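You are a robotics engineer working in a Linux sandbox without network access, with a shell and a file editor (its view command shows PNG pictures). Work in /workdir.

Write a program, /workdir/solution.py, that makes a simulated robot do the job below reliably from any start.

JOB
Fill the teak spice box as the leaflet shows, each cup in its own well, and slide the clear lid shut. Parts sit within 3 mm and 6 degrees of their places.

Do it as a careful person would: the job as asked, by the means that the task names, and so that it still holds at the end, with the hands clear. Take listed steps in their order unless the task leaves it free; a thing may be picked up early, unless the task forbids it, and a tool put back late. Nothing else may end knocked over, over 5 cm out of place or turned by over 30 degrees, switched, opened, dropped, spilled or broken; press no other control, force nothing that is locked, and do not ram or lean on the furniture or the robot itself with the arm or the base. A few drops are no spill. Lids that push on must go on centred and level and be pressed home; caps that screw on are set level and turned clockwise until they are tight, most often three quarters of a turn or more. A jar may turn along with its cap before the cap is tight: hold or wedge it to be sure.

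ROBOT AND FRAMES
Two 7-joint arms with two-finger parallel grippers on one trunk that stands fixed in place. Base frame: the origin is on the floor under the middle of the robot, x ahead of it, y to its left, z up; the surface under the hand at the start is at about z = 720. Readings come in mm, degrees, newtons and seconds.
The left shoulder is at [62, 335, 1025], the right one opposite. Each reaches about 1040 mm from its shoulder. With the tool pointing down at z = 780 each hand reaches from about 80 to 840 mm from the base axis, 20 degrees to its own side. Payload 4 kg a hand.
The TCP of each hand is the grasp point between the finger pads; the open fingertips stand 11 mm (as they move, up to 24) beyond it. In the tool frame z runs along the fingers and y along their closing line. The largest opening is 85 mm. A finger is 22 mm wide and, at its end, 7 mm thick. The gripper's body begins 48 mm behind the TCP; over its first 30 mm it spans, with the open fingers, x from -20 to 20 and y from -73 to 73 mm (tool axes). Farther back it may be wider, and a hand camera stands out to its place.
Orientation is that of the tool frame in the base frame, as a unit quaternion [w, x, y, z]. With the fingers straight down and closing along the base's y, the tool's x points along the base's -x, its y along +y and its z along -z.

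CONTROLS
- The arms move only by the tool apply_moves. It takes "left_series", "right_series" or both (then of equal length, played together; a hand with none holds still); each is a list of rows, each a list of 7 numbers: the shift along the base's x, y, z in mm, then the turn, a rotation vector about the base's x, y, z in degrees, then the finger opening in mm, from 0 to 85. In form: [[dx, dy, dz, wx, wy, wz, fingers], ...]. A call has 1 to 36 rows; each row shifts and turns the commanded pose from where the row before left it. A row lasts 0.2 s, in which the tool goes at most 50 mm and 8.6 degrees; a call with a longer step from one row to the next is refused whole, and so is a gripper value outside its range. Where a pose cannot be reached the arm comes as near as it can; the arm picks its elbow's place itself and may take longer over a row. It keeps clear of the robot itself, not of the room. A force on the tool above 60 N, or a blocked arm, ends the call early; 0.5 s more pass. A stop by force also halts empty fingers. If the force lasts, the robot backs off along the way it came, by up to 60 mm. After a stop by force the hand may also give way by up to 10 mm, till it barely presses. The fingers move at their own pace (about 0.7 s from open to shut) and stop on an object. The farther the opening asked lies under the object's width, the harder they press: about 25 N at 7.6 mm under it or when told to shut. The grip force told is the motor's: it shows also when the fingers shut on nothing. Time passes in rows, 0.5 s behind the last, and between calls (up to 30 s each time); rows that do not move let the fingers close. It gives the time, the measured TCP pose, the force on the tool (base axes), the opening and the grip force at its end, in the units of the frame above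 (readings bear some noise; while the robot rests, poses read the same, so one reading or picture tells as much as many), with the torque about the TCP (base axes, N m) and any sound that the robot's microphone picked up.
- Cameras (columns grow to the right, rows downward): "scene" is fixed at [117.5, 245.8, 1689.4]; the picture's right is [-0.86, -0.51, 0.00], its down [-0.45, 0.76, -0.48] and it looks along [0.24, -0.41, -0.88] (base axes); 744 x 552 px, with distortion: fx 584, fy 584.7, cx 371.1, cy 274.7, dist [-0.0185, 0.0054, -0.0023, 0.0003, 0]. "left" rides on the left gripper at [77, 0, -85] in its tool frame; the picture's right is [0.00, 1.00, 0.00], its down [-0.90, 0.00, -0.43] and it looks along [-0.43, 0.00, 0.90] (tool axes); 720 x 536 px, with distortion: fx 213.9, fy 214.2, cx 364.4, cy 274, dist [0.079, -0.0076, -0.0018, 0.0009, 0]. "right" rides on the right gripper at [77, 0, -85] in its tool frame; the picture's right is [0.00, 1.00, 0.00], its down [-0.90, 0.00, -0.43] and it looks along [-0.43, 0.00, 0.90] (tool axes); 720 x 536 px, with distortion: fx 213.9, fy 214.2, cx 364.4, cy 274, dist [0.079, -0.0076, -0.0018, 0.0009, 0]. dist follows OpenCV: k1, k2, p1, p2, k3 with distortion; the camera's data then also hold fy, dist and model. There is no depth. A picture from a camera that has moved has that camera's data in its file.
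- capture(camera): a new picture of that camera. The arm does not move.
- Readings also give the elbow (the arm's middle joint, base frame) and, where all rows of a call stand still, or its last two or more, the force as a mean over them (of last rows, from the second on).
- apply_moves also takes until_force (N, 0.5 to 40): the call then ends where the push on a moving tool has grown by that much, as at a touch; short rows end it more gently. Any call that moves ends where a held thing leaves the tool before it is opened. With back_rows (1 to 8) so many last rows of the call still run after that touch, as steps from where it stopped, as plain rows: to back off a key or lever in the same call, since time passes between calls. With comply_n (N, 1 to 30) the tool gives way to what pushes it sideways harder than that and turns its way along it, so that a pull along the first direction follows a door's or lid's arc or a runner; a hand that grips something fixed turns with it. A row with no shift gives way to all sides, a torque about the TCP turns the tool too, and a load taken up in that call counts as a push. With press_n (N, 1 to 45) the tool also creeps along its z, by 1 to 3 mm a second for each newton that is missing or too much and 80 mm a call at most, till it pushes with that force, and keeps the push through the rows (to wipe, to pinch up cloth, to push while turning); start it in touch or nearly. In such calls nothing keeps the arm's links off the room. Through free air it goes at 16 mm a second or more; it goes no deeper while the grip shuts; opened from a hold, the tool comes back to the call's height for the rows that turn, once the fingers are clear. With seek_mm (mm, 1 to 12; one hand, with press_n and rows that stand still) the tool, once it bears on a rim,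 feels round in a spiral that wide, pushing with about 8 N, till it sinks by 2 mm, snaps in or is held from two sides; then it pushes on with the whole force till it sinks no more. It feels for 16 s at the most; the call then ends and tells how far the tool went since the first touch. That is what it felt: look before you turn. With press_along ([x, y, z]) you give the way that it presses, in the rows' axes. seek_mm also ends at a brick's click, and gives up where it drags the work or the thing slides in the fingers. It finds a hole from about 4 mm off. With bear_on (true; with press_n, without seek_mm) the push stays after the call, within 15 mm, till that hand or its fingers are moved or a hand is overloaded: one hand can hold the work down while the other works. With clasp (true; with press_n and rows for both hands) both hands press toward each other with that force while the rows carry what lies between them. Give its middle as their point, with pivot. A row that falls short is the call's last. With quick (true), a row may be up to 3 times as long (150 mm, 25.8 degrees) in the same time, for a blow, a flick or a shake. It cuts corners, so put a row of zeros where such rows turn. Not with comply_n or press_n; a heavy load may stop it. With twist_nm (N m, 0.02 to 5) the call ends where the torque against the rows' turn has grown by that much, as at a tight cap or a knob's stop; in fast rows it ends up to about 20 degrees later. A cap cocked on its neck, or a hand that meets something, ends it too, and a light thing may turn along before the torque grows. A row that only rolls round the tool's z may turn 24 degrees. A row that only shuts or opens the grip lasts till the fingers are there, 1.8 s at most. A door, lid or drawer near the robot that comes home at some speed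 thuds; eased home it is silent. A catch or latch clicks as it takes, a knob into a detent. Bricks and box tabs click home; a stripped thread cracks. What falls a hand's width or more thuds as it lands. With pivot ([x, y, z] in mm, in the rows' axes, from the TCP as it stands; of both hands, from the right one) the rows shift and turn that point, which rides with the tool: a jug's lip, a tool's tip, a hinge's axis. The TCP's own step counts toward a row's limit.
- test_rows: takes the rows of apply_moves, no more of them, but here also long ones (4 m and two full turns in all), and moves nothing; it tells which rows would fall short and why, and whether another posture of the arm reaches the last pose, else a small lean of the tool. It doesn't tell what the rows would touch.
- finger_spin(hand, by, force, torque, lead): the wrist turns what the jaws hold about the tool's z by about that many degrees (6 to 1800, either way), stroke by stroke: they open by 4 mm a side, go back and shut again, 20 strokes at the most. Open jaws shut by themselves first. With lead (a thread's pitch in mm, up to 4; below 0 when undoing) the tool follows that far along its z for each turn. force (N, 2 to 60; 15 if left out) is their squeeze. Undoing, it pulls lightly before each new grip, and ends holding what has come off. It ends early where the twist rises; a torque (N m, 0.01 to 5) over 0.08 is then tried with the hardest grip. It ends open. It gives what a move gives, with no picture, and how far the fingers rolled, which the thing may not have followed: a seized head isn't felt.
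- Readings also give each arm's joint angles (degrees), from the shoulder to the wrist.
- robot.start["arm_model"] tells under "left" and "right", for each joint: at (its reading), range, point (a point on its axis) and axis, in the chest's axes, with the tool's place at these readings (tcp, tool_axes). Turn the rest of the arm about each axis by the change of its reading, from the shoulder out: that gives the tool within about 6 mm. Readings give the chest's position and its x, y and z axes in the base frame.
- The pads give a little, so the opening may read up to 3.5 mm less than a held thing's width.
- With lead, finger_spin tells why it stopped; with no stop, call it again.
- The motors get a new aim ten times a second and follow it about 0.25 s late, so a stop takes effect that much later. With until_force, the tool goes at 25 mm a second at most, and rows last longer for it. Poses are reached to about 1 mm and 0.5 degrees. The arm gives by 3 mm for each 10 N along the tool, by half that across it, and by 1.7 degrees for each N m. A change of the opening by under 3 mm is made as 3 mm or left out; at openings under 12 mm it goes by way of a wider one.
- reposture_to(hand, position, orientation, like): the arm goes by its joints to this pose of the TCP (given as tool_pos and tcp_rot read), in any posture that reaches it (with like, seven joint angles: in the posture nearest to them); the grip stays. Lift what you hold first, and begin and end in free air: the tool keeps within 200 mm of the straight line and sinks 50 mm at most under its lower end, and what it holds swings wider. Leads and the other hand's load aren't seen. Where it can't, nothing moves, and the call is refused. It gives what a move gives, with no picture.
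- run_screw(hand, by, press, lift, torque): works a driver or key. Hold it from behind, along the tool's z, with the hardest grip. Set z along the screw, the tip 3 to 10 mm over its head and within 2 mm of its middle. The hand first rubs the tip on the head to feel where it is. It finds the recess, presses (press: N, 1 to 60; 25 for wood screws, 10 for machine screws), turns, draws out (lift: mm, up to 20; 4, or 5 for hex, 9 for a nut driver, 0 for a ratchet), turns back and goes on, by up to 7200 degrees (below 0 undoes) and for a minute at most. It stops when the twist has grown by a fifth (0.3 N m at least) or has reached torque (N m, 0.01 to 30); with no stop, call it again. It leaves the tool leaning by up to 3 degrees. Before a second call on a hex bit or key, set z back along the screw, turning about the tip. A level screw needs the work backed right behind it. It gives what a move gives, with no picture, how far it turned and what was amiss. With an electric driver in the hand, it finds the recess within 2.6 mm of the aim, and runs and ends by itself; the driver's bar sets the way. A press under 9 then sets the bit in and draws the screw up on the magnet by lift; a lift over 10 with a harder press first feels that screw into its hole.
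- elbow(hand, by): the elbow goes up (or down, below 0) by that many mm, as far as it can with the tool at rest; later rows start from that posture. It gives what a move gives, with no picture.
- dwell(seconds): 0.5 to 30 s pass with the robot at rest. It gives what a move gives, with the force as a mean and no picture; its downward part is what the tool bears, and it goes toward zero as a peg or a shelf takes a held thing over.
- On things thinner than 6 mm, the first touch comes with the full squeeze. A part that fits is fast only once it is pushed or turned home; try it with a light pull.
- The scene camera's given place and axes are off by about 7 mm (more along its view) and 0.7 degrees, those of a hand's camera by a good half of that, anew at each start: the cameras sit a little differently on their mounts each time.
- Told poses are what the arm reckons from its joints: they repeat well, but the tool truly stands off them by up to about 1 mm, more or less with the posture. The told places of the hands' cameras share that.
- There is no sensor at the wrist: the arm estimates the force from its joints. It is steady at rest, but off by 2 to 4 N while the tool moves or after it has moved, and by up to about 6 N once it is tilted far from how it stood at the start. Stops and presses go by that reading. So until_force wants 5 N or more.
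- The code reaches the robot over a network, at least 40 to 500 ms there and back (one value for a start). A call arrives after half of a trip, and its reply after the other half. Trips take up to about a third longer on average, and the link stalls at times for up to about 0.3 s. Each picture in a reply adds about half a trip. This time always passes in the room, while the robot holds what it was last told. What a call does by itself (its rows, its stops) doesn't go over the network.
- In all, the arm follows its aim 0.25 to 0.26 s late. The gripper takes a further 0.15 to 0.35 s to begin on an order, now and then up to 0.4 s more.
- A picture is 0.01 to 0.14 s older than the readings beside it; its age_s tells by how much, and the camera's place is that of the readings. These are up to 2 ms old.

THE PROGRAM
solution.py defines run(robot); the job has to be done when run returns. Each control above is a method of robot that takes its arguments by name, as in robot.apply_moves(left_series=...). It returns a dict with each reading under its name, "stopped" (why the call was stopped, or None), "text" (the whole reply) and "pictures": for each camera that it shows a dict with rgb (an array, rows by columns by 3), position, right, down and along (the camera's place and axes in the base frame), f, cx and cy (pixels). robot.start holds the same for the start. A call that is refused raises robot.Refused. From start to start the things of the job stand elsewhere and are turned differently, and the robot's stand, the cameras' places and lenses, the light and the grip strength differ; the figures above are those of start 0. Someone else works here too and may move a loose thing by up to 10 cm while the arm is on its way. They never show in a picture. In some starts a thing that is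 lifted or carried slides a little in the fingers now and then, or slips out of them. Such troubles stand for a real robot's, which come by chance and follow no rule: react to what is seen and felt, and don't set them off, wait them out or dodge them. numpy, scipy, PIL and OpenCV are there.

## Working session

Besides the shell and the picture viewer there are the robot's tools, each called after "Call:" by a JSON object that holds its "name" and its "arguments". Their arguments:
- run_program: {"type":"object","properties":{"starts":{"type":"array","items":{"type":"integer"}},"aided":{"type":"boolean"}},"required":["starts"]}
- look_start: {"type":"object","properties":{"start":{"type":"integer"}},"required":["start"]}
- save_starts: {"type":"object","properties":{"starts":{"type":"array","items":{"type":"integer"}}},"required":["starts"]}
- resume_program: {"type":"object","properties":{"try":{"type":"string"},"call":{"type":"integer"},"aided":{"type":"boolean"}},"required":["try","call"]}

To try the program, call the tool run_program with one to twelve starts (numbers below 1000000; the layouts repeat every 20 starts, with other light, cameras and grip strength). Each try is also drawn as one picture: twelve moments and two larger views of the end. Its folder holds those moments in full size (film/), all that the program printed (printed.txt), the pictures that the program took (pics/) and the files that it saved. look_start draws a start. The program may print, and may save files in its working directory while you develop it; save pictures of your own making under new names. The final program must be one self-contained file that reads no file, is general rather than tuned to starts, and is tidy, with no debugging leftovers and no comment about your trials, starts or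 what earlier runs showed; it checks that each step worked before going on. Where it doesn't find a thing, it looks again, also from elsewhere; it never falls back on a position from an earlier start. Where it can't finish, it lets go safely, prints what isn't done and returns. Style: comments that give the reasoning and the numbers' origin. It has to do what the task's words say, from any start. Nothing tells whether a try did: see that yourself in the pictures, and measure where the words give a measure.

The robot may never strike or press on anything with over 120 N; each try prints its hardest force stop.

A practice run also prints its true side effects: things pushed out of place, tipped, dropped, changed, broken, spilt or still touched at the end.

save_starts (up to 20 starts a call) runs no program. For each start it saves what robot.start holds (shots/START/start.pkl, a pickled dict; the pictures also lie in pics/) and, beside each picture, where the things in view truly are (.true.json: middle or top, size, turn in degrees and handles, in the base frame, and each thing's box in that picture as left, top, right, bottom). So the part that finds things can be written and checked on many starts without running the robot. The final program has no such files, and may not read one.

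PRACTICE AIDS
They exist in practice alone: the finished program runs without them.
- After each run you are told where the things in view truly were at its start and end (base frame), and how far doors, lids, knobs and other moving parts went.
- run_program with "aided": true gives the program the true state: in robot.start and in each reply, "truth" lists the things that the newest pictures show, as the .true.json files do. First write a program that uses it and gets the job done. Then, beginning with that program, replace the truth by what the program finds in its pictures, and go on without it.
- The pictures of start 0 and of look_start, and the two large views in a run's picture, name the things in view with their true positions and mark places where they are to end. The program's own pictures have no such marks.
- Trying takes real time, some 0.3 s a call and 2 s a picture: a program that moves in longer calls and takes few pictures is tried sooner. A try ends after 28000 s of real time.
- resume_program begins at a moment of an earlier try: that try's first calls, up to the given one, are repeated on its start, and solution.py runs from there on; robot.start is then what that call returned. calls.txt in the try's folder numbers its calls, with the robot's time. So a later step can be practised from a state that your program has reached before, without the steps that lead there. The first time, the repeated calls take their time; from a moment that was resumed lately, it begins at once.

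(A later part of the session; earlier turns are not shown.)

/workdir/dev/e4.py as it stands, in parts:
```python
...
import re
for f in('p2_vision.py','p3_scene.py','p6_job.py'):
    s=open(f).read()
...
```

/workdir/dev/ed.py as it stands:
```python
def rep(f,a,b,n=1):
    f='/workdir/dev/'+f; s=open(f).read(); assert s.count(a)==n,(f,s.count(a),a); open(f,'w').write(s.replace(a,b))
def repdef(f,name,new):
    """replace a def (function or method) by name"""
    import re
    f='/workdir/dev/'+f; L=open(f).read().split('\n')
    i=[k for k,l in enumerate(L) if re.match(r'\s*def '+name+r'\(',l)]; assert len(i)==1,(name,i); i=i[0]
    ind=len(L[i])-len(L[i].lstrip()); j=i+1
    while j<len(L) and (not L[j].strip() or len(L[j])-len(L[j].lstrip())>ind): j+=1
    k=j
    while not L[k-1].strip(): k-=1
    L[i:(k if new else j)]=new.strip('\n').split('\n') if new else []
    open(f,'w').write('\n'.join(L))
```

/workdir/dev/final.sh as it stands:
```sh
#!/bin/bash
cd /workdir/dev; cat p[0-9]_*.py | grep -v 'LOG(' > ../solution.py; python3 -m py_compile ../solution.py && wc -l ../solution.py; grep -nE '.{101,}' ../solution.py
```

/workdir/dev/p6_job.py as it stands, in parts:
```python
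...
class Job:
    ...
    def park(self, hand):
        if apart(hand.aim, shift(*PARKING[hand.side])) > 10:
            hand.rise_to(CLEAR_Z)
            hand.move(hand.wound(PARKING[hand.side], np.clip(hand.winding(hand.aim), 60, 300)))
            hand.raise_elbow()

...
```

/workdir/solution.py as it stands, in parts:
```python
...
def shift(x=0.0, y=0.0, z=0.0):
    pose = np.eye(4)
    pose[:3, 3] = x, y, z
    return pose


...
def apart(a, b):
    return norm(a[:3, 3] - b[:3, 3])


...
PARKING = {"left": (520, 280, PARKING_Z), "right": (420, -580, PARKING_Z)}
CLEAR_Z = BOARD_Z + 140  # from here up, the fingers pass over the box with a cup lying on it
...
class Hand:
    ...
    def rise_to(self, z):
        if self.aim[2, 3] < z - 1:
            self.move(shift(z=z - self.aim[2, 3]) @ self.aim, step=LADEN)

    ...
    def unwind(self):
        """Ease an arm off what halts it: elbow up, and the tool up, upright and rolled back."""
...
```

```bash
cd /workdir/dev; python3 - <<'EOF'
from ed import rep
rep('p6_job.py','''        if apart(hand.aim, shift(*PARKING[hand.side])) > 10:
            hand.rise_to(CLEAR_Z)
''','''        if apart(hand.aim, shift(*PARKING[hand.side])) > 10:
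            hand.unwind()
            hand.rise_to(CLEAR_Z)
''',1)
EOF
./final.sh; cat p2_vision.py; python3 -m pyflakes ../solution.py 2>&1 | head
```

```text
1834 ../solution.py
# ---------------------------------------------------------------------------- edge models
# A model is an array with a row for each edge point: its place, the edge's direction, and the
# direction toward the darker side (zero where glare or the background may turn that round).

def line(start, end, spacing=8.0, dark=(0, 0, 0)):
    start, end = np.array(start, float), np.array(end, float)
    count = max(int(norm(end - start) / spacing), 2)
    share = (np.arange(count)[:, None] + 0.5) / count
    along = (end - start) / norm(end - start)
    return np.hstack([start + share * (end - start), np.tile([*along, *dark], (count, 1))])


def circle(x, y, z, radius, count):
    at = np.arange(count) * 2 * np.pi / count
    out = np.column_stack([np.cos(at), np.sin(at), 0 * at])
    return np.hstack([[x, y, z] + radius * out, np.cross(UP, out), 0 * out])


def rectangle(x, y, z, spacing=8.0, dark_outward=0):
    return np.vstack([edge for s in (-1, 1) for edge in (
        line((-x, s * y, z), (x, s * y, z), spacing, (0, s * dark_outward, 0)),
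        line((s * x, -y, z), (s * x, y, z), spacing, (s * dark_outward, 0, 0)))])


def across_box(x, z, spacing=8.0):
    return line((x, WALL - BOX_Y, z), (x, BOX_Y - WALL, z), spacing)


# What tells the ends of the box apart, and the rest of what shows even with the lid on.
BOX_ENDS = np.vstack([across_box(-BOX_X, BOX_TOP, 4), across_box(WALL - BOX_X, BOX_TOP),
                      across_box(BOX_X, SHELF_Z, 4), across_box(BOX_X - WALL, SHELF_Z)])
BOX_SIDES = np.vstack([line((-BOX_X, y, BOX_TOP), (BOX_X, y, BOX_TOP), 6) for y in (-BOX_Y, BOX_Y)])
BOX_BLOCKS = np.array([  # low and high corners of the tray and the four walls
    [(-BOX_X, -BOX_Y, 0), (BOX_X, BOX_Y, TRAY_Z)],
    [(-BOX_X, -BOX_Y, 0), (WALL - BOX_X, BOX_Y, BOX_TOP)],
    [(BOX_X - WALL, -BOX_Y, 0), (BOX_X, BOX_Y, SHELF_Z)],
    [(-BOX_X, -BOX_Y, 0), (BOX_X, WALL - BOX_Y, BOX_TOP)],
    [(-BOX_X, BOX_Y - WALL, 0), (BOX_X, BOX_Y, BOX_TOP)]])

BOARD_EDGES = rectangle(BOARD_X - 5, BOARD_Y - 5, 0, 12, 1)  # the white face, in a wooden border

# Of the clear lid only the knob shows, and a brown frame, 4 mm wide, that is printed on it.
LID_FRAME = rectangle(131.5, 64, 4.5)
KNOB_FACE = rectangle(KNOB_X, KNOB_Y, KNOB_TOP, 4)
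LID_EDGES = np.vstack([rectangle(133.5, 66, 4.5, 9, -1), rectangle(129.5, 62, 4.5, 9, 1),
                       KNOB_FACE])

LEAFLET_FACE = turn(x=-LEAFLET_LEAN)
LEAFLET_FOOT = line((-LEAFLET_X, 0, 0), (LEAFLET_X, 0, 0))
LEAFLET_EDGES = np.vstack([LEAFLET_FOOT] + [
    line((x, 0, 0), place(LEAFLET_FACE, (x, 0, LEAFLET_HIGH))) for x in (-LEAFLET_X, LEAFLET_X)])

RIM_R = CUP_R - 1  # from afar, the two edges of a cup's thin rim blur into one at this radius
CUP_RIM = circle(0, 0, 0, RIM_R, 48)
CUP_MOUTH, CUP_LIP = circle(0, 0, 0, CUP_R - 1.3, 34), circle(0, 0, 0, CUP_R, 34)
# The foot is rounded by 4 mm: its outline from above, and the border of its flat.
CUP_FOOT = circle(0, 0, 2.4 - CUP_HIGH, CUP_R - 0.4, 56)
CUP_SOLE = circle(0, 0, 1 - CUP_HIGH, CUP_R - 1.3, 36)
# A lying cup roughly, for sweeping: the crests of its ends, and its sides.
LYING_CUP = np.vstack([edge for s in (-1, 1) for edge in (
    line((s * 17, -13, 6), (s * 17, 13, 6), 3), line((-15, s * 22, -10), (15, s * 22, -10), 5))])


def box_edges(filled):
    """The box with cups in these wells and nothing in the others."""
    rings = [circle(x, y, FLOOR_Z + CUP_HIGH, RIM_R, 16) if name in filled
             else circle(x, y, TRAY_Z, WELL_R, 24) for name, (x, y) in WELLS.items()]
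    return np.vstack([*rings, rectangle(BOX_X - WALL, BOX_Y - WALL, TRAY_Z), BOX_SIDES, BOX_ENDS])


def box_blocks(rims):
    """What hides the box's edges: its own parts, and cups with their rims at these places."""
    return [*BOX_BLOCKS, *(np.add(rim, [(-CUP_R, -CUP_R, -CUP_HIGH), (CUP_R, CUP_R, 0)])
                           for rim in rims)]


def facing(edges, eye):
    return (edges[:, :2] * (eye[:2] - edges[:, :2])).sum(1) > 0


def arc(z, radius, toward, count, wide):
    ring = circle(0, 0, z, radius, count)
    return ring[abs(wrapped(heading(ring.T) - heading(toward))) < wide / 2]


def knob_edges(eye):
    """The knob's top, and the foot and the corners of those of its sides that face the eye."""
    parts = [KNOB_FACE]
    corners = np.array([(x * KNOB_X, y * KNOB_Y, LID_THICK)
                        for x, y in ((1, 1), (-1, 1), (-1, -1), (1, -1))])
    for a, b in zip(corners, np.roll(corners, -1, 0)):
        if np.cross(b - a, eye - a)[2] < 0:
            parts += [line(a, b, 4), *(line(c, (*c[:2], KNOB_TOP)) for c in (a, b))]
    return np.vstack(parts)


def cup_sides(eye, top=-1, spacing=3.5):
    """The two lines where a cup's wall turns away from the eye."""
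    sides = [np.empty((0, 9))]
    for side in (-1, 1) if norm(eye[:2]) > 1.5 * CUP_R else ():
        at = np.radians(heading(eye)) + side * np.arccos(CUP_R / norm(eye[:2]))
        x, y = (CUP_R - 0.2) * np.cos(at), (CUP_R - 0.2) * np.sin(at)
        sides.append(line((x, y, top), (x, y, 3 - CUP_HIGH), spacing * norm(eye) / norm(eye[:2])))
    return np.vstack(sides)


def cup_edges(eye):
    """From the side or from below, the rim shows its outer edge and the foot its flat."""
    if angle(UP, eye) < 62:
        return np.vstack([CUP_RIM, CUP_FOOT[facing(CUP_FOOT, eye)][::2], cup_sides(eye, -5, 5)])
    return np.vstack([CUP_LIP[facing(CUP_LIP, eye) | (eye[2] > 40)], cup_sides(eye),
                      CUP_SOLE[facing(CUP_SOLE, eye) | (eye[2] < -40 - CUP_HIGH)]])


def mouth_edges(eye):
    """A mouth has a second edge on its far side, where the spice meets the wall ..."""
    return np.vstack([arc(0, RIM_R, eye, 32, 180), arc(0, CUP_R, -eye, 32, 180),
                      arc(-4, CUP_R - 1.7, -eye, 48, 120)])


def underside_edges(eye):
    """... and an underside has one on its near side, where its rounding ends."""
    return np.vstack([circle(0, 0, 0, CUP_R - 1.6, 32), arc(-4, CUP_R, eye, 48, 120)])


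def held_rim_edges(eye):
    """This close the rim has a width: its near half shows its inner edge, the rest its outer."""
    near = facing(CUP_MOUTH, eye)
    return np.vstack([CUP_MOUTH[near], CUP_LIP[~near]])


def held_cup_edges(eye):
    return np.vstack([held_rim_edges(eye), CUP_FOOT[facing(CUP_FOOT, eye)], cup_sides(eye, -5, 2)])


def pad_edges(opening):
    """The outline of the two finger pads as their own camera sees it, in the tool frame.

    The corners of a pad's tip are rounded by 6 mm; the third edge lies on the nearer of them.
    """
    y, z = opening / 2 + 0.3, fingertip(opening)
    return np.vstack([edge for s in (-1, 1) for edge in (
        line((-11, s * y, z - 28), (-11, s * y, z - 6), 2, (0, s, 0)),
        line((-5, s * y, z), (5, s * y, z), 1, (0, s, 0)),
        line((10, s * (y + 1), z - 2.7), (10, s * (y + 6), z - 2.7), 0.6, (0, 0, -1)))])


# ---------------------------------------------------------------------------- finding and fitting

BY_SCORE = itemgetter(1)  # of a pose and its score


def edge_field(views, xs, ys, z):
    """Edges as seen on the level z, as cos and sin of twice their direction.

    Each view's edges count for 1 at the most. Only what really lies at that height falls on
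    the same place in all the views and adds up.
    """
    grid = np.stack([*np.meshgrid(xs, ys), np.full((len(ys), len(xs)), z)], -1)
    field, count = 0, 0.5
    for view in views:
        pixels = view.project(grid)
        steep = norm(grid[..., :2] - view.eye[:2], axis=-1) < 1.8 * (view.eye[2] - z)
        seen = cv2.erode((view.shows(pixels) & steep).astype(np.uint8), np.ones((3, 3), np.uint8))
        field = field - edge_directions(sample(view.tone, pixels), 0.06) * seen[..., None]
        count = count + seen[..., None]
    return cv2.split(cv2.GaussianBlur((field / count).astype(np.float32), (0, 0), 0.7))


def sweep(views, model, z, area, cell, yaws=(0,), count=1):
    """The best few poses of a level model, tried all over the area (x from, to, y from, to)."""
    pad = int(norm(model[:, :2], axis=1).max() / cell) + 2
    xs, ys = (np.arange(low - pad * cell, high + pad * cell, cell)
              for low, high in (area[:2], area[2:]))
    layers = [(model[model[:, 2] == level], edge_field(views, xs, ys, z + level))
              for level in np.unique(model[:, 2])]
    best, best_yaw = np.full((2, len(ys), len(xs)), -1.0)
    for yaw in yaws:
        score = 0
        for edges, field in layers:
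            ix, iy, _ = (np.rint(place(turn(z=yaw), edges[:, :3]) / cell).astype(int) + pad).T
            twice = 2 * (np.arctan2(edges[:, 4], edges[:, 3]) + np.radians(yaw))
            for part, weights in zip(field, (np.cos(twice), np.sin(twice))):
                kernel = np.zeros((2 * pad + 1, 2 * pad + 1), np.float32)
                np.add.at(kernel, (iy, ix), weights / len(model))
                score = score + cv2.filter2D(part, -1, kernel, borderType=cv2.BORDER_CONSTANT)
        best_yaw[score > best] = yaw
        best = np.maximum(best, score)
    peaks = np.argwhere((best == maximum_filter(best, int(30 / cell)))[pad:-pad, pad:-pad]) + pad
    peaks = sorted(map(tuple, peaks), key=lambda peak: -best[peak])[:count]
    return [shift(xs[ix], ys[iy], z) @ turn(z=best_yaw[iy, ix]) for iy, ix in peaks]


def edges_seen(model, pose, view):
    """A round thing's outline depends on the eye, so its model is a function of that."""
    return model(place(inv(pose), view.eye)) if callable(model) else model


def agreement(views, model, poses, blur=1.0):
    """For each of these poses, the mean strength of the edges that run along the model's."""
    total, count = np.zeros(len(poses)), 1e-6
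    for view in views:
        edges = edges_seen(model, poses[0], view)
        turned = np.swapaxes(poses[:, :3, :3], 1, 2)
        pixels, normals = view.across(edges[:, :3] @ turned + poses[:, None, :3, 3],
                                      edges[:, 3:6] @ turned)
        field, (nx, ny) = sample(view.edges(blur), pixels), np.moveaxis(normals, -1, 0)
        total = total + (field[..., 0] * (nx * nx - ny * ny) + field[..., 1] * 2 * nx * ny).sum(1)
        count += 0.1 * len(edges) + 0.9 * view.shows(pixels[0]).sum()
    return total / count


def score_of(views, model, pose):
    return agreement(views, model, pose[None])[0]


def search(views, model, pose, spread, blurs=(3, 3, 2, 2, 1, 1, 1), tries=200, posture=shift()):
    """Cross-entropy search round the pose, from blurred edges to sharp; gives pose and score.

    The spread is along and about the pose's axes. With a posture, the model lies so in it.
    """
    chance = np.random.default_rng(0)
    mean, scatter = np.zeros(6), np.diag(np.square(spread, dtype=float))
    for blur in blurs:
        steps = np.vstack([mean, chance.multivariate_normal(mean, scatter, tries)])
        poses = np.tile(np.eye(4), (len(steps), 1, 1))
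        poses[:, :3, :3] = Rotation.from_rotvec(steps[:, 3:], degrees=True).as_matrix()
        poses[:, :3, 3] = steps[:, :3]
        scores = agreement(views, model, pose @ poses @ posture, blur)
        best = steps[np.argsort(-scores)[:tries // 10]]
        mean, scatter = best.mean(0), 0.8 * np.cov(best.T) + 0.2 * scatter
    pose = nudged(pose, mean) @ posture
    return pose, score_of(views, model, pose)


def best_of(views, model, guesses, spread):
    """The pose and score of the guess that ends best when each is followed up."""
    return max((search(views, model, guess, spread) for guess in guesses), key=BY_SCORE)


def lying_at(views, spot, every):
    """The pose and score of a cup that lies about there, with its yaw tried every so often."""
    guesses = [spot @ turn(z=yaw) @ ON_ITS_SIDE for yaw in range(0, 360, every)]
    ends = [search(views, cup_edges, guess, (5, 5, 5, 9, 14, 0)) for guess in guesses]
    return max(((cup, score * (abs(cup[2, 2]) < 0.7)) for cup, score in ends), key=BY_SCORE)


def behind_blocks(points, eye, blocks):
    """Which points a block hides from the eye; all in one frame."""
    toward = eye - points + 1e-9
    hidden = np.zeros(len(points), bool)
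    for low, high in blocks:
        a, b = (low + 0.5 - points) / toward, (high - 0.5 - points) / toward
        hidden |= np.maximum(np.minimum(a, b).max(1), 0) < np.maximum(a, b).min(1)
    return hidden


class Match:
    """Where a view shows a model's edges, sought within some pixels of where they should be."""

    def __init__(self, view, model, pose, reach, blocks=()):
        model = edges_seen(model, pose, view)
        points = place(pose, model[:, :3])
        pixels, normals = view.across(points, model[:, 3:6] @ pose[:3, :3].T)
        darker = view.project(points + 0.5 * model[:, 6:] @ pose[:3, :3].T) - pixels
        sense = -np.sign((darker * normals).sum(1))[:, None]
        offsets = np.arange(-reach - 1, reach + 1.1, 0.5)
        profile = sample(view.tone, pixels[:, None] + offsets[:, None] * normals[:, None],
                         cv2.INTER_CUBIC)
        rise, offsets = profile[:, 2:] - profile[:, :-2], offsets[2:-2]
        strength = np.where(sense == 0, norm(rise, axis=2), sense * rise.sum(2) / np.sqrt(3))
        before, here, after = strength[:, :-2], strength[:, 1:-1], strength[:, 2:]
        # The strongest peak wins, with a bias toward the near ones; 0.03 is above the grain.
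        merit = ((here > before) & (here >= after) & (here > 0.03)) * here
        pick = np.arange(len(model)), (merit * np.exp(-(offsets / reach) ** 2)).argmax(1)
        bend = np.minimum(before[pick] - 2 * here[pick] + after[pick], -1e-6)
        offset = offsets[pick[1]] + np.clip(0.5 * (before[pick] - after[pick]) / bend, -1, 1) * 0.5
        in_sight = np.ones(len(model), bool)
        if blocks is not None:  # None is for the gripper itself, which nothing hides
            eye = place(inv(pose), view.eye)
            in_sight = view.shows(pixels) & ~behind_blocks(model[:, :3], eye, blocks)
        keep = in_sight & (merit[pick] > 0)
        self.view, self.points, self.normals = view, model[keep, :3], normals[keep]
        self.pixels = (pixels + offset[:, None] * normals)[keep]
        self.in_sight, self.close = in_sight.sum(), (keep & (abs(offset) < 0.8)).sum()

    def misfit(self, pose, camera=None):
        pixels = self.view.project(place(pose, self.points), camera)
        return ((pixels - self.pixels) * self.normals).sum(1)


def support(views, model, pose, blocks=()):
    """The share of the model's edges in sight that the views show in their places."""
    matches = [Match(view, model, pose, 3, blocks) for view in views]
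    return sum(m.close for m in matches) / (sum(m.in_sight for m in matches) + 10)


def solve(misfits, spread):
    """Robust least squares from zero; spread is how far each unknown is expected to go."""
    def residuals(x):
        off = np.concatenate(misfits(x * spread)) / 0.6  # Cauchy's loss: a pixel off counts little
        return np.concatenate([np.sign(off) * np.sqrt(np.log1p(off * off)), x])

    spread = np.array(spread, float)
    return least_squares(residuals, np.zeros(len(spread)), max_nfev=30).x * spread


LEVEL = (10, 10, 1, 0, 0, 5)  # the spread of a thing that stands flat on a known surface


def fit(views, model, pose, spread=LEVEL, blocks=(), reaches=(6, 4, 3, 2, 2)):
    """Pull the model's pose onto the edges in the views."""
    for reach in reaches:
        matches = [Match(view, model, pose, reach, blocks) for view in views]
        pose = nudged(pose, solve(lambda x: [m.misfit(nudged(pose, x)) for m in matches], spread))
    return pose


def fit_held_cup(view, cup, foot_shows):
    """Between the flat pads a cup can only slide and pitch; mostly it slides along its axis.

    The rim alone tells that. The foot tells the rest, but a well below it looks much the same,
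    so a fit far from where the cup should be has to be clearly the better one.
    """
    slid = np.array([cup @ shift(z=z) for z in np.arange(-16, 8, 0.5)])
    cup = slid[agreement([view], held_rim_edges, slid, 2).argmax()]
    if not foot_shows:
        return cup
    guesses = cup, search([view], held_cup_edges, cup, (2.5, 0.3, 2, 0, 6, 0))[0]
    near, far = (fit([view], held_cup_edges, guess, (0.7, 0.3, 1, 0, 1.5, 0), reaches=(4, 3, 2, 2))
                 for guess in guesses)
    gain = support([view], held_cup_edges, far) - support([view], held_cup_edges, near)
    return far if gain > 0.1 else near


def calibrate(hand, views, box=None):
    """Find how the hand's camera really sits; gives the box's pose, fitted along with it.

    The finger pads alone fix the camera's place, which is off by up to 15 mm (30 pixels).
    The box, level and seen from several sides, then fixes its axes.
    """
    rough = box is None
    spread = [4, 4, 8] + [0.05 if rough else 1] * 3 + [10, 10, 3, 0, 0, 5]
    for reach in (32, 24, 12, 6, 3) if rough else (6, 4, 3, 2, 2):
        fingers = [Match(v, pad_edges(v.opening), v.tool, reach, None) for v in views]
        walls = [] if rough else [Match(v, box_edges(()), box, reach, BOX_BLOCKS) for v in views]

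        def misfits(x):
            error = hand.mount_error + x[:6]
            return ([m.misfit(m.view.tool, nudged(m.view.told, error)) for m in fingers]
                    + [m.misfit(nudged(box, x[6:]), nudged(m.view.told, error)) for m in walls])

        change = solve(misfits, spread)
        hand.mount_error = hand.mount_error + change[:6]
        box = None if rough else nudged(box, change[6:])
        for view in views:
            view.remount()
    return box
python3.13: No module named pyflakes
```

Call:
{"name": "run_program", "arguments": {"starts": [227,228,229,230,231,232,233]}}

```text
start 227: the program ran to its end; ended at 390 s after 218 calls; force stops 0; side effects: none; picture: runs/037_start227/film.png
truly, at the start (base frame, mm): teak spice box middle [436.0, -114.0, 759.0], turned -85.0 degrees; turmeric cup middle [290.0, -72.0, 738.0], turned 139.0 degrees; mustard cup middle [507.0, 249.0, 747.0], turned 42.0 degrees; chilli cup middle [328.0, 211.0, 747.0], turned 111.0 degrees; urad cup middle [553.0, 48.0, 742.0], turned -129.0 degrees; fennel cup middle [259.0, 134.0, 738.0], turned 119.0 degrees; lentil cup middle [419.0, 82.0, 747.0], turned -85.0 degrees; cumin cup middle [516.0, 140.0, 747.0], turned -167.0 degrees; coriander cup middle [366.0, 142.0, 747.0], turned 117.0 degrees; clear sliding lid middle [415.0, -407.0, 746.0], turned -149.0 degrees; spice box board middle [439.0, -149.0, 728.0], turned -85.0 degrees; spice box leaflet middle [744.0, -121.0, 853.0], turned -95.0 degrees
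truly, at the end (base frame, mm): teak spice box middle [436.0, -114.0, 759.0], turned -85.0 degrees; turmeric cup middle [460.0, -15.0, 755.0], turned 145.0 degrees; mustard cup middle [466.0, -80.0, 755.0], turned 18.0 degrees; chilli cup middle [471.0, -142.0, 755.0], turned 56.0 degrees; urad cup middle [477.0, -206.0, 755.0], turned -157.0 degrees; fennel cup middle [396.0, -21.0, 755.0], turned 95.0 degrees; lentil cup middle [401.0, -86.0, 755.0], turned -155.0 degrees; cumin cup middle [407.0, -149.0, 755.0], turned -177.0 degrees; coriander cup middle [413.0, -212.0, 755.0], turned 107.0 degrees; clear sliding lid middle [437.0, -118.0, 789.0], turned -85.0 degrees; small teal t-shirt middle [522.0, -921.0, 755.0], its own corners (two of the hem, then the upper outer ends) [[448.0, -923.0, 722.0], [513.0, -914.0, 721.0], [583.0, -1005.0, 721.0], [458.0, -841.0, 721.0]], the middle of its top edge [614.0, -933.0, 722.0], 21% lying open
All eight cups are in their wells and the lid is shut.

start 228: the program ran to its end; ended at 460 s after 241 calls; force stops 0; side effects: none; picture: runs/037_start228/film.png
truly, at the start (base frame, mm): teak spice box middle [402.0, -204.0, 759.0], turned -93.0 degrees; turmeric cup middle [354.0, -20.0, 747.0], turned -93.0 degrees; mustard cup middle [528.0, 121.0, 747.0], turned -22.0 degrees; chilli cup middle [354.0, 45.0, 747.0], turned -72.0 degrees; urad cup middle [597.0, -53.0, 738.0], turned 31.0 degrees; fennel cup middle [343.0, 156.0, 747.0], turned -87.0 degrees; lentil cup middle [257.0, -109.0, 738.0], turned 25.0 degrees; cumin cup middle [501.0, 48.0, 747.0], turned -93.0 degrees; coriander cup middle [438.0, 91.0, 747.0], turned 36.0 degrees; clear sliding lid middle [421.0, -531.0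, 749.0], turned -93.0 degrees; spice box board middle [414.0, -255.0, 728.0], turned -93.0 degrees; spice box leaflet middle [737.0, -331.0, 853.0], turned -102.0 degrees
truly, at the end (base frame, mm): teak spice box middle [402.0, -204.0, 759.0], turned -93.0 degrees; turmeric cup middle [440.0, -110.0, 755.0], turned -92.0 degrees; mustard cup middle [436.0, -174.0, 755.0], turned -42.0 degrees; chilli cup middle [431.0, -239.0, 755.0], turned -76.0 degrees; urad cup middle [429.0, -302.0, 755.0], turned 43.0 degrees; fennel cup middle [375.0, -107.0, 755.0], turned -150.0 degrees; lentil cup middle [372.0, -170.0, 755.0], turned 7.0 degrees; cumin cup middle [368.0, -234.0, 755.0], turned -96.0 degrees; coriander cup middle [365.0, -298.0, 755.0], turned 48.0 degrees; clear sliding lid middle [402.0, -209.0, 789.0], turned -93.0 degrees; spice box board middle [414.0, -255.0, 728.0], turned -93.0 degrees; spice box leaflet middle [737.0, -331.0, 853.0], turned -102.0 degrees
Setback: the cup is not where it was. Looking again.
All eight cups are in their wells and the lid is shut.

start 229: the program ran to its end; ended at 467 s after 235 calls; force stops 0; side effects: none; picture: runs/037_start229/film.png
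truly, at the start (base frame, mm): teak spice box middle [458.0, -133.0, 759.0], turned -85.0 degrees; turmeric cup middle [319.0, -3.0, 743.0], turned 138.0 degrees; mustard cup middle [444.0, 211.0, 747.0], turned 109.0 degrees; chilli cup middle [509.0, 154.0, 747.0], turned 90.0 degrees; urad cup middle [610.0, 107.0, 738.0], turned -129.0 degrees; fennel cup middle [341.0, 97.0, 747.0], turned -94.0 degrees; lentil cup middle [439.0, 47.0, 747.0], turned -70.0 degrees; cumin cup middle [510.0, 258.0, 745.0], turned 5.0 degrees; coriander cup middle [284.0, 181.0, 738.0], turned 152.0 degrees; clear sliding lid middle [558.0, -440.0, 748.0], turned 128.0 degrees; spice box board middle [461.0, -168.0, 728.0], turned -85.0 degrees; spice box leaflet middle [782.0, -158.0, 853.0], turned -84.0 degrees
truly, at the end (base frame, mm): teak spice box middle [459.0, -132.0, 759.0], turned -85.0 degrees; turmeric cup middle [482.0, -34.0, 755.0], turned 116.0 degrees; mustard cup middle [488.0, -98.0, 755.0], turned 98.0 degrees; chilli cup middle [493.0, -162.0, 755.0], turned 81.0 degrees; urad cup middle [499.0, -226.0, 755.0], turned -155.0 degrees; fennel cup middle [419.0, -40.0, 755.0], turned -88.0 degrees; lentil cup middle [425.0, -104.0, 755.0], turned -19.0 degrees; cumin cup middle [431.0, -168.0, 755.0], turned -49.0 degrees; coriander cup middle [437.0, -231.0, 755.0], turned 143.0 degrees; clear sliding lid middle [460.0, -137.0, 789.0], turned 95.0 degrees; small teal t-shirt middle [551.0, -923.0, 755.0], its own corners (two of the hem, then the upper outer ends) [[476.0, -926.0, 722.0], [541.0, -916.0, 721.0], [612.0, -1007.0, 721.0], [486.0, -844.0, 721.0]], the middle of its top edge [642.0, -935.0, 722.0], 21% lying open
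All eight cups are in their wells and the lid is shut.

start 230: the program ran to its end; ended at 450 s after 251 calls; force stops 0; side effects: none; picture: runs/037_start230/film.png
truly, at the start (base frame, mm): teak spice box middle [453.0, -181.0, 759.0], turned -91.0 degrees; turmeric cup middle [299.0, -165.0, 738.0], turned 98.0 degrees; mustard cup middle [366.0, 86.0, 747.0], turned 130.0 degrees; chilli cup middle [475.0, 193.0, 747.0], turned 2.0 degrees; urad cup middle [620.0, 5.0, 738.0], turned 158.0 degrees; fennel cup middle [310.0, 186.0, 738.0], turned 23.0 degrees; lentil cup middle [298.0, -9.0, 738.0], turned -2.0 degrees; cumin cup middle [591.0, 175.0, 742.0], turned 101.0 degrees; coriander cup middle [525.0, 61.0, 747.0], turned 168.0 degrees; clear sliding lid middle [497.0, -483.0, 749.0], turned -43.0 degrees; spice box board middle [452.0, -216.0, 728.0], turned -91.0 degrees; spice box leaflet middle [776.0, -200.0, 853.0], turned -88.0 degrees
truly, at the end (base frame, mm): teak spice box middle [453.0, -180.0, 759.0], turned -91.0 degrees; turmeric cup middle [486.0, -85.0, 755.0], turned 111.0 degrees; mustard cup middle [486.0, -149.0, 755.0], turned 129.0 degrees; chilli cup middle [484.0, -213.0, 755.0], turned -20.0 degrees; urad cup middle [483.0, -277.0, 755.0], turned 144.0 degrees; fennel cup middle [423.0, -83.0, 755.0], turned -8.0 degrees; lentil cup middle [421.0, -148.0, 755.0], turned -33.0 degrees; cumin cup middle [420.0, -212.0, 755.0], turned 69.0 degrees; coriander cup middle [420.0, -276.0, 755.0], turned 123.0 degrees; clear sliding lid middle [452.0, -185.0, 789.0], turned -91.0 degrees
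Setback: the right hand did not arrive: stopped in row 5 (right hand): the held thing left the tool; the commanded pose is now the measured one. Looking again.
All eight cups are in their wells and the lid is shut.

start 231: the program ran to its end; ended at 413 s after 232 calls; force stops 0; side effects: none; picture: runs/037_start231/film.png
truly, at the start (base frame, mm): teak spice box middle [470.0, -142.0, 759.0], turned 22.0 degrees; turmeric cup middle [298.0, 33.0, 738.0], turned 97.0 degrees; mustard cup middle [557.0, 211.0, 742.0], turned 67.0 degrees; chilli cup middle [408.0, 121.0, 747.0], turned -51.0 degrees; urad cup middle [588.0, 73.0, 738.0], turned -22.0 degrees; fennel cup middle [332.0, 150.0, 747.0], turned -52.0 degrees; lentil cup middle [390.0, 48.0, 747.0], turned -78.0 degrees; cumin cup middle [267.0, 227.0, 738.0], turned -149.0 degrees; coriander cup middle [401.0, 211.0, 747.0], turned 4.0 degrees; clear sliding lid middle [465.0, -438.0, 749.0], turned 34.0 degrees; spice box board middle [462.0, -170.0, 728.0], turned -84.0 degrees; spice box leaflet middle [813.0, -117.0, 853.0], turned -66.0 degrees
truly, at the end (base frame, mm): teak spice box middle [471.0, -141.0, 759.0], turned 24.0 degrees; turmeric cup middle [370.0, -151.0, 755.0], turned 92.0 degrees; mustard cup middle [428.0, -125.0, 755.0], turned 22.0 degrees; chilli cup middle [487.0, -98.0, 755.0], turned -67.0 degrees; urad cup middle [546.0, -72.0, 755.0], turned -12.0 degrees; fennel cup middle [396.0, -209.0, 755.0], turned -40.0 degrees; lentil cup middle [454.0, -183.0, 755.0], turned -90.0 degrees; cumin cup middle [514.0, -156.0, 755.0], turned -73.0 degrees; coriander cup middle [573.0, -131.0, 755.0], turned -27.0 degrees; clear sliding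 lid middle [476.0, -139.0, 789.0], turned 24.0 degrees; small teal t-shirt middle [560.0, -924.0, 755.0], its own corners (two of the hem, then the upper outer ends) [[486.0, -928.0, 722.0], [550.0, -917.0, 721.0], [622.0, -1008.0, 721.0], [495.0, -846.0, 721.0]], the middle of its top edge [652.0, -935.0, 722.0], 21% lying open
All eight cups are in their wells and the lid is shut.

start 232: the program ran to its end; ended at 424 s after 237 calls; force stops 0; side effects: none; picture: runs/037_start232/film.png
truly, at the start (base frame, mm): teak spice box middle [456.0, -228.0, 759.0], turned 17.0 degrees; turmeric cup middle [360.0, -3.0, 747.0], turned -174.0 degrees; mustard cup middle [568.0, 178.0, 747.0], turned 33.0 degrees; chilli cup middle [477.0, 198.0, 743.0], turned 67.0 degrees; urad cup middle [503.0, -70.0, 747.0], turned -4.0 degrees; fennel cup middle [334.0, 186.0, 743.0], turned -13.0 degrees; lentil cup middle [467.0, -4.0, 747.0], turned 76.0 degrees; cumin cup middle [527.0, 109.0, 747.0], turned 169.0 degrees; coriander cup middle [377.0, 88.0, 747.0], turned 38.0 degrees; clear sliding lid middle [538.0, -542.0, 746.0], turned -106.0 degrees; spice box board middle [455.0, -225.0, 728.0], turned -91.0 degrees
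truly, at the end (base frame, mm): teak spice box middle [455.0, -227.0, 759.0], turned 19.0 degrees; turmeric cup middle [353.0, -229.0, 755.0], turned -166.0 degrees; mustard cup middle [413.0, -207.0, 755.0], turned 6.0 degrees; chilli cup middle [473.0, -186.0, 755.0], turned 25.0 degrees; urad cup middle [535.0, -164.0, 755.0], turned -3.0 degrees; fennel cup middle [374.0, -290.0, 755.0], turned 88.0 degrees; lentil cup middle [434.0, -268.0, 755.0], turned 31.0 degrees; cumin cup middle [496.0, -246.0, 755.0], turned 142.0 degrees; coriander cup middle [556.0, -225.0, 755.0], turned -20.0 degrees; clear sliding lid middle [459.0, -225.0, 789.0], turned -161.0 degrees; spice box board middle [455.0, -225.0, 728.0], turned -91.0 degrees
All eight cups are in their wells and the lid is shut.

start 233: the program ran to its end; ended at 712 s after 310 calls; force stops 0; side effects: none; picture: runs/037_start233/film.png
truly, at the start (base frame, mm): teak spice box middle [436.0, -179.0, 759.0], turned -169.0 degrees; turmeric cup middle [313.0, -18.0, 738.0], turned 18.0 degrees; mustard cup middle [554.0, 168.0, 747.0], turned -102.0 degrees; chilli cup middle [458.0, 66.0, 747.0], turned -90.0 degrees; urad cup middle [631.0, -31.0, 738.0], turned -91.0 degrees; fennel cup middle [376.0, 107.0, 747.0], turned 25.0 degrees; lentil cup middle [391.0, 13.0, 747.0], turned 135.0 degrees; cumin cup middle [590.0, 75.0, 742.0], turned 3.0 degrees; coriander cup middle [458.0, 141.0, 747.0], turned -90.0 degrees; clear sliding lid middle [414.0, -501.0, 749.0], turned 33.0 degrees; spice box board middle [457.0, -241.0, 728.0], turned -90.0 degrees; spice box leaflet middle [799.0, -311.0, 853.0], turned -101.0 degrees
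truly, at the end (base frame, mm): teak spice box middle [439.0, -177.0, 759.0], turned -166.0 degrees; turmeric cup middle [540.0, -184.0, 755.0], turned 16.0 degrees; mustard cup middle [478.0, -200.0, 755.0], turned -143.0 degrees; chilli cup middle [414.0, -215.0, 755.0], turned -117.0 degrees; urad cup middle [353.0, -231.0, 755.0], turned -85.0 degrees; fennel cup middle [525.0, -123.0, 755.0], turned -34.0 degrees; lentil cup middle [461.0, -138.0, 755.0], turned 130.0 degrees; cumin cup middle [399.0, -153.0, 755.0], turned 32.0 degrees; coriander cup middle [337.0, -168.0, 755.0], turned -97.0 degrees; clear sliding lid middle [434.0, -178.0, 789.0], turned 14.0 degrees; spice box board middle [456.0, -241.0, 728.0], turned -90.0 degrees
Setback: the left hand did not arrive: stopped in row 5 (left hand): the held thing left the tool; the commanded pose is now the measured one. Looking again.
Setback: the cup is not where it was. Looking again.
All eight cups are in their wells and the lid is shut.
```

Call:
{"name": "run_program", "arguments": {"starts": [234,235,236,237,238,239,240]}}

```text
start 234: the program ran to its end; ended at 399 s after 224 calls; force stops 0; side effects: none; picture: runs/038_start234/film.png
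truly, at the start (base frame, mm): teak spice box middle [420.0, -148.0, 759.0], turned -87.0 degrees; turmeric cup middle [256.0, -139.0, 738.0], turned -33.0 degrees; mustard cup middle [497.0, 222.0, 747.0], turned 171.0 degrees; chilli cup middle [283.0, 104.0, 743.0], turned -78.0 degrees; urad cup middle [539.0, 55.0, 743.0], turned -122.0 degrees; fennel cup middle [362.0, 123.0, 747.0], turned 39.0 degrees; lentil cup middle [264.0, -6.0, 738.0], turned 18.0 degrees; cumin cup middle [431.0, 131.0, 747.0], turned -99.0 degrees; coriander cup middle [402.0, 199.0, 747.0], turned -87.0 degrees; clear sliding lid middle [504.0, -451.0, 748.0], turned -41.0 degrees; spice box board middle [422.0, -183.0, 728.0], turned -87.0 degrees; spice box leaflet middle [786.0, -135.0, 853.0], turned -88.0 degrees
truly, at the end (base frame, mm): teak spice box middle [421.0, -148.0, 759.0], turned -87.0 degrees; turmeric cup middle [447.0, -51.0, 755.0], turned -15.0 degrees; mustard cup middle [450.0, -114.0, 755.0], turned 144.0 degrees; chilli cup middle [455.0, -178.0, 755.0], turned -118.0 degrees; urad cup middle [457.0, -242.0, 755.0], turned -150.0 degrees; fennel cup middle [383.0, -53.0, 755.0], turned -33.0 degrees; lentil cup middle [387.0, -118.0, 755.0], turned -9.0 degrees; cumin cup middle [390.0, -181.0, 755.0], turned -111.0 degrees; coriander cup middle [394.0, -245.0, 755.0], turned -114.0 degrees; clear sliding lid middle [422.0, -152.0, 789.0], turned -87.0 degrees; small teal t-shirt middle [483.0, -941.0, 755.0], its own corners (two of the hem, then the upper outer ends) [[408.0, -941.0, 722.0], [473.0, -934.0, 721.0], [541.0, -1027.0, 721.0], [421.0, -859.0, 721.0]], the middle of its top edge [574.0, -956.0, 722.0], 21% lying open
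All eight cups are in their wells and the lid is shut.

start 235: the program ran to its end; ended at 528 s after 253 calls; force stops 0; side effects: none; picture: runs/038_start235/film.png
truly, at the start (base frame, mm): teak spice box middle [432.0, -143.0, 759.0], turned 139.0 degrees; turmeric cup middle [262.0, 70.0, 738.0], turned -43.0 degrees; mustard cup middle [514.0, 196.0, 747.0], turned -6.0 degrees; chilli cup middle [401.0, 238.0, 745.0], turned 77.0 degrees; urad cup middle [509.0, 60.0, 747.0], turned -85.0 degrees; fennel cup middle [259.0, 176.0, 738.0], turned 85.0 degrees; lentil cup middle [437.0, 55.0, 747.0], turned -85.0 degrees; cumin cup middle [503.0, 135.0, 747.0], turned -85.0 degrees; coriander cup middle [368.0, 141.0, 747.0], turned -175.0 degrees; clear sliding lid middle [498.0, -447.0, 745.0], turned 0.0 degrees; spice box board middle [455.0, -177.0, 728.0], turned -85.0 degrees; spice box leaflet middle [786.0, -128.0, 853.0], turned -92.0 degrees
truly, at the end (base frame, mm): teak spice box middle [432.0, -144.0, 759.0], turned 139.0 degrees; turmeric cup middle [484.0, -231.0, 755.0], turned -98.0 degrees; mustard cup middle [435.0, -189.0, 755.0], turned -46.0 degrees; chilli cup middle [387.0, -146.0, 755.0], turned 11.0 degrees; urad cup middle [338.0, -105.0, 755.0], turned -127.0 degrees; fennel cup middle [526.0, -184.0, 755.0], turned 28.0 degrees; lentil cup middle [478.0, -141.0, 755.0], turned -81.0 degrees; cumin cup middle [429.0, -98.0, 755.0], turned -142.0 degrees; coriander cup middle [381.0, -57.0, 755.0], turned 158.0 degrees; clear sliding lid middle [428.0, -141.0, 789.0], turned 139.0 degrees; small teal t-shirt middle [529.0, -940.0, 755.0], its own corners (two of the hem, then the upper outer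 ends) [[454.0, -942.0, 722.0], [519.0, -933.0, 721.0], [590.0, -1024.0, 721.0], [464.0, -860.0, 721.0]], the middle of its top edge [620.0, -952.0, 722.0], 21% lying open
Setback: the cup is not where it was. Looking again.
All eight cups are in their wells and the lid is shut.

start 236: the program ran to its end; ended at 841 s after 377 calls; force stops 0; side effects: none; picture: runs/038_start236/film.png
truly, at the start (base frame, mm): teak spice box middle [459.0, -136.0, 759.0], turned -84.0 degrees; turmeric cup middle [342.0, -175.0, 744.0], turned 101.0 degrees; mustard cup middle [286.0, 102.0, 738.0], turned -70.0 degrees; chilli cup middle [511.0, 255.0, 745.0], turned 69.0 degrees; urad cup middle [573.0, 22.0, 742.0], turned -59.0 degrees; fennel cup middle [535.0, 128.0, 747.0], turned 58.0 degrees; lentil cup middle [288.0, 14.0, 738.0], turned -100.0 degrees; cumin cup middle [269.0, 192.0, 738.0], turned -2.0 degrees; coriander cup middle [421.0, 209.0, 747.0], turned -84.0 degrees; clear sliding lid middle [451.0, -447.0, 745.0], turned 176.0 degrees; spice box board middle [463.0, -171.0, 728.0], turned -84.0 degrees
truly, at the end (base frame, mm): teak spice box middle [459.0, -136.0, 759.0], turned -84.0 degrees; turmeric cup middle [480.0, -37.0, 755.0], turned 118.0 degrees; mustard cup middle [488.0, -100.0, 755.0], turned -49.0 degrees; chilli cup middle [494.0, -164.0, 755.0], turned 34.0 degrees; urad cup middle [500.0, -227.0, 755.0], turned -84.0 degrees; fennel cup middle [416.0, -44.0, 755.0], turned 60.0 degrees; lentil cup middle [424.0, -107.0, 755.0], turned 151.0 degrees; cumin cup middle [430.0, -172.0, 755.0], turned -26.0 degrees; coriander cup middle [437.0, -234.0, 755.0], turned -106.0 degrees; clear sliding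 lid middle [460.0, -140.0, 789.0], turned 96.0 degrees; small teal t-shirt middle [566.0, -924.0, 755.0], its own corners (two of the hem, then the upper outer ends) [[492.0, -928.0, 722.0], [556.0, -918.0, 721.0], [629.0, -1007.0, 721.0], [500.0, -846.0, 721.0]], the middle of its top edge [658.0, -935.0, 722.0], 21% lying open
Setback: the left hand did not arrive: stopped in row 9 (left hand): the held thing left the tool; the commanded pose is now the measured one. Looking again.
Setback: the right hand did not arrive: stopped in row 10 (right hand): the held thing left the tool; the commanded pose is now the measured one. Looking again.
Setback: the left hand did not arrive: stopped in row 9 (left hand): the held thing left the tool; the commanded pose is now the measured one. Looking again.
All eight cups are in their wells and the lid is shut.

start 237: the program ran to its end; ended at 426 s after 227 calls; force stops 0; side effects: none; picture: runs/038_start237/film.png
truly, at the start (base frame, mm): teak spice box middle [473.0, -134.0, 759.0], turned -172.0 degrees; turmeric cup middle [379.0, 18.0, 747.0], turned -88.0 degrees; mustard cup middle [521.0, 102.0, 747.0], turned -72.0 degrees; chilli cup middle [403.0, 100.0, 747.0], turned -142.0 degrees; urad cup middle [605.0, 125.0, 738.0], turned -33.0 degrees; fennel cup middle [303.0, 54.0, 738.0], turned 142.0 degrees; lentil cup middle [491.0, 12.0, 747.0], turned -9.0 degrees; cumin cup middle [294.0, 147.0, 738.0], turned -165.0 degrees; coriander cup middle [402.0, 183.0, 747.0], turned 6.0 degrees; clear sliding lid middle [446.0, -448.0, 747.0], turned -144.0 degrees; spice box board middle [461.0, -211.0, 728.0], turned -88.0 degrees
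truly, at the end (base frame, mm): teak spice box middle [473.0, -134.0, 759.0], turned -171.0 degrees; turmeric cup middle [573.0, -149.0, 755.0], turned -94.0 degrees; mustard cup middle [510.0, -161.0, 755.0], turned -94.0 degrees; chilli cup middle [446.0, -170.0, 755.0], turned -165.0 degrees; urad cup middle [382.0, -180.0, 755.0], turned -53.0 degrees; fennel cup middle [562.0, -87.0, 755.0], turned 152.0 degrees; lentil cup middle [499.0, -98.0, 755.0], turned -15.0 degrees; cumin cup middle [435.0, -108.0, 755.0], turned 174.0 degrees; coriander cup middle [372.0, -118.0, 755.0], turned -14.0 degrees; clear sliding lid middle [468.0, -134.0, 789.0], turned -171.0 degrees
All eight cups are in their wells and the lid is shut.

start 238: the program ran to its end; ended at 574 s after 286 calls; force stops 0; side effects: none; picture: runs/038_start238/film.png
truly, at the start (base frame, mm): teak spice box middle [470.0, -95.0, 759.0], turned 178.0 degrees; turmeric cup middle [379.0, 65.0, 747.0], turned -116.0 degrees; mustard cup middle [551.0, 296.0, 745.0], turned -171.0 degrees; chilli cup middle [392.0, 258.0, 747.0], turned -155.0 degrees; urad cup middle [604.0, 63.0, 743.0], turned 2.0 degrees; fennel cup middle [327.0, 144.0, 738.0], turned 125.0 degrees; lentil cup middle [475.0, 99.0, 747.0], turned -83.0 degrees; cumin cup middle [532.0, 223.0, 747.0], turned 75.0 degrees; coriander cup middle [456.0, 248.0, 747.0], turned -83.0 degrees; clear sliding lid middle [600.0, -360.0, 747.0], turned -15.0 degrees; spice box board middle [503.0, -131.0, 728.0], turned -83.0 degrees
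truly, at the end (base frame, mm): teak spice box middle [468.0, -95.0, 759.0], turned 176.0 degrees; turmeric cup middle [562.0, -135.0, 755.0], turned -134.0 degrees; mustard cup middle [497.0, -130.0, 755.0], turned 127.0 degrees; chilli cup middle [433.0, -126.0, 755.0], turned 160.0 degrees; urad cup middle [369.0, -121.0, 755.0], turned 136.0 degrees; fennel cup middle [566.0, -71.0, 755.0], turned 79.0 degrees; lentil cup middle [503.0, -67.0, 755.0], turned -119.0 degrees; cumin cup middle [438.0, -61.0, 755.0], turned 26.0 degrees; coriander cup middle [374.0, -56.0, 755.0], turned -134.0 degrees; clear sliding lid middle [463.0, -96.0, 789.0], turned 176.0 degrees; spice box leaflet middle [845.0, 31.0, 853.0], turned -78.0 degrees
Setback: the fingers did not close on the cup. Looking again.
All eight cups are in their wells and the lid is shut.

start 239: the program ran to its end; ended at 367 s after 224 calls; force stops 0; side effects: none; picture: runs/038_start239/film.png
truly, at the start (base frame, mm): teak spice box middle [421.0, -153.0, 759.0], turned -97.0 degrees; turmeric cup middle [273.0, -10.0, 738.0], turned -147.0 degrees; mustard cup middle [588.0, 197.0, 743.0], turned -22.0 degrees; chilli cup middle [466.0, 198.0, 747.0], turned -105.0 degrees; urad cup middle [555.0, -175.0, 738.0], turned 71.0 degrees; fennel cup middle [373.0, 243.0, 743.0], turned -3.0 degrees; lentil cup middle [388.0, 41.0, 747.0], turned -132.0 degrees; cumin cup middle [546.0, 103.0, 747.0], turned -26.0 degrees; coriander cup middle [302.0, 137.0, 738.0], turned -96.0 degrees; clear sliding lid middle [386.0, -458.0, 749.0], turned -97.0 degrees; spice box board middle [417.0, -188.0, 728.0], turned -97.0 degrees; spice box leaflet middle [737.0, -198.0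, 853.0], turned -103.0 degrees
truly, at the end (base frame, mm): teak spice box middle [421.0, -153.0, 759.0], turned -97.0 degrees; turmeric cup middle [464.0, -61.0, 755.0], turned -169.0 degrees; mustard cup middle [457.0, -126.0, 755.0], turned -59.0 degrees; chilli cup middle [449.0, -189.0, 755.0], turned -128.0 degrees; urad cup middle [443.0, -252.0, 755.0], turned 81.0 degrees; fennel cup middle [400.0, -54.0, 755.0], turned -53.0 degrees; lentil cup middle [393.0, -118.0, 755.0], turned -109.0 degrees; cumin cup middle [386.0, -182.0, 755.0], turned -48.0 degrees; coriander cup middle [379.0, -244.0, 755.0], turned -117.0 degrees; clear sliding lid middle [421.0, -158.0, 789.0], turned -97.0 degrees; small teal t-shirt middle [351.0, -946.0, 755.0], its own corners (two of the hem, then the upper outer ends) [[278.0, -933.0, 722.0], [343.0, -937.0, 721.0], [394.0, -1041.0, 721.0], [304.0, -855.0, 721.0]], the middle of its top edge [439.0, -976.0, 722.0], 21% lying open
All eight cups are in their wells and the lid is shut.

start 240: the program ran to its end; ended at 516 s after 288 calls; force stops 0; side effects: none; picture: runs/038_start240/film.png
truly, at the start (base frame, mm): teak spice box middle [398.0, -269.0, 759.0], turned -96.0 degrees; turmeric cup middle [265.0, -192.0, 738.0], turned -154.0 degrees; mustard cup middle [364.0, 64.0, 747.0], turned 5.0 degrees; chilli cup middle [425.0, 2.0, 747.0], turned -96.0 degrees; urad cup middle [580.0, -120.0, 738.0], turned 60.0 degrees; fennel cup middle [289.0, 91.0, 738.0], turned -129.0 degrees; lentil cup middle [270.0, -32.0, 738.0], turned -105.0 degrees; cumin cup middle [496.0, -5.0, 747.0], turned -96.0 degrees; coriander cup middle [456.0, 94.0, 747.0], turned -149.0 degrees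; clear sliding lid middle [405.0, -573.0, 749.0], turned 27.0 degrees; spice box leaflet middle [729.0, -337.0, 853.0], turned -104.0 degrees; spice box board middle [395.0, -304.0, 728.0], turned -96.0 degrees
truly, at the end (base frame, mm): teak spice box middle [398.0, -269.0, 759.0], turned -96.0 degrees; turmeric cup middle [439.0, -177.0, 755.0], turned -160.0 degrees; mustard cup middle [433.0, -240.0, 755.0], turned -1.0 degrees; chilli cup middle [428.0, -303.0, 755.0], turned -116.0 degrees; urad cup middle [420.0, -368.0, 755.0], turned 69.0 degrees; fennel cup middle [376.0, -170.0, 755.0], turned -165.0 degrees; lentil cup middle [369.0, -234.0, 755.0], turned -147.0 degrees; cumin cup middle [362.0, -297.0, 755.0], turned -133.0 degrees; coriander cup middle [356.0, -362.0, 755.0], turned 85.0 degrees; clear sliding lid middle [398.0, -273.0, 789.0], turned 84.0 degrees; spice box board middle [395.0, -304.0, 728.0], turned -96.0 degrees; spice box leaflet middle [729.0, -337.0, 853.0], turned -104.0 degrees
Setback: the right hand did not arrive: stopped in row 7 (right hand): the held thing left the tool; the commanded pose is now the measured one. Looking again.
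Setback: the right hand did not arrive: stopped in row 10 (right hand): the held thing left the tool; the commanded pose is now the measured one. Looking again.
All eight cups are in their wells and the lid is shut.
```

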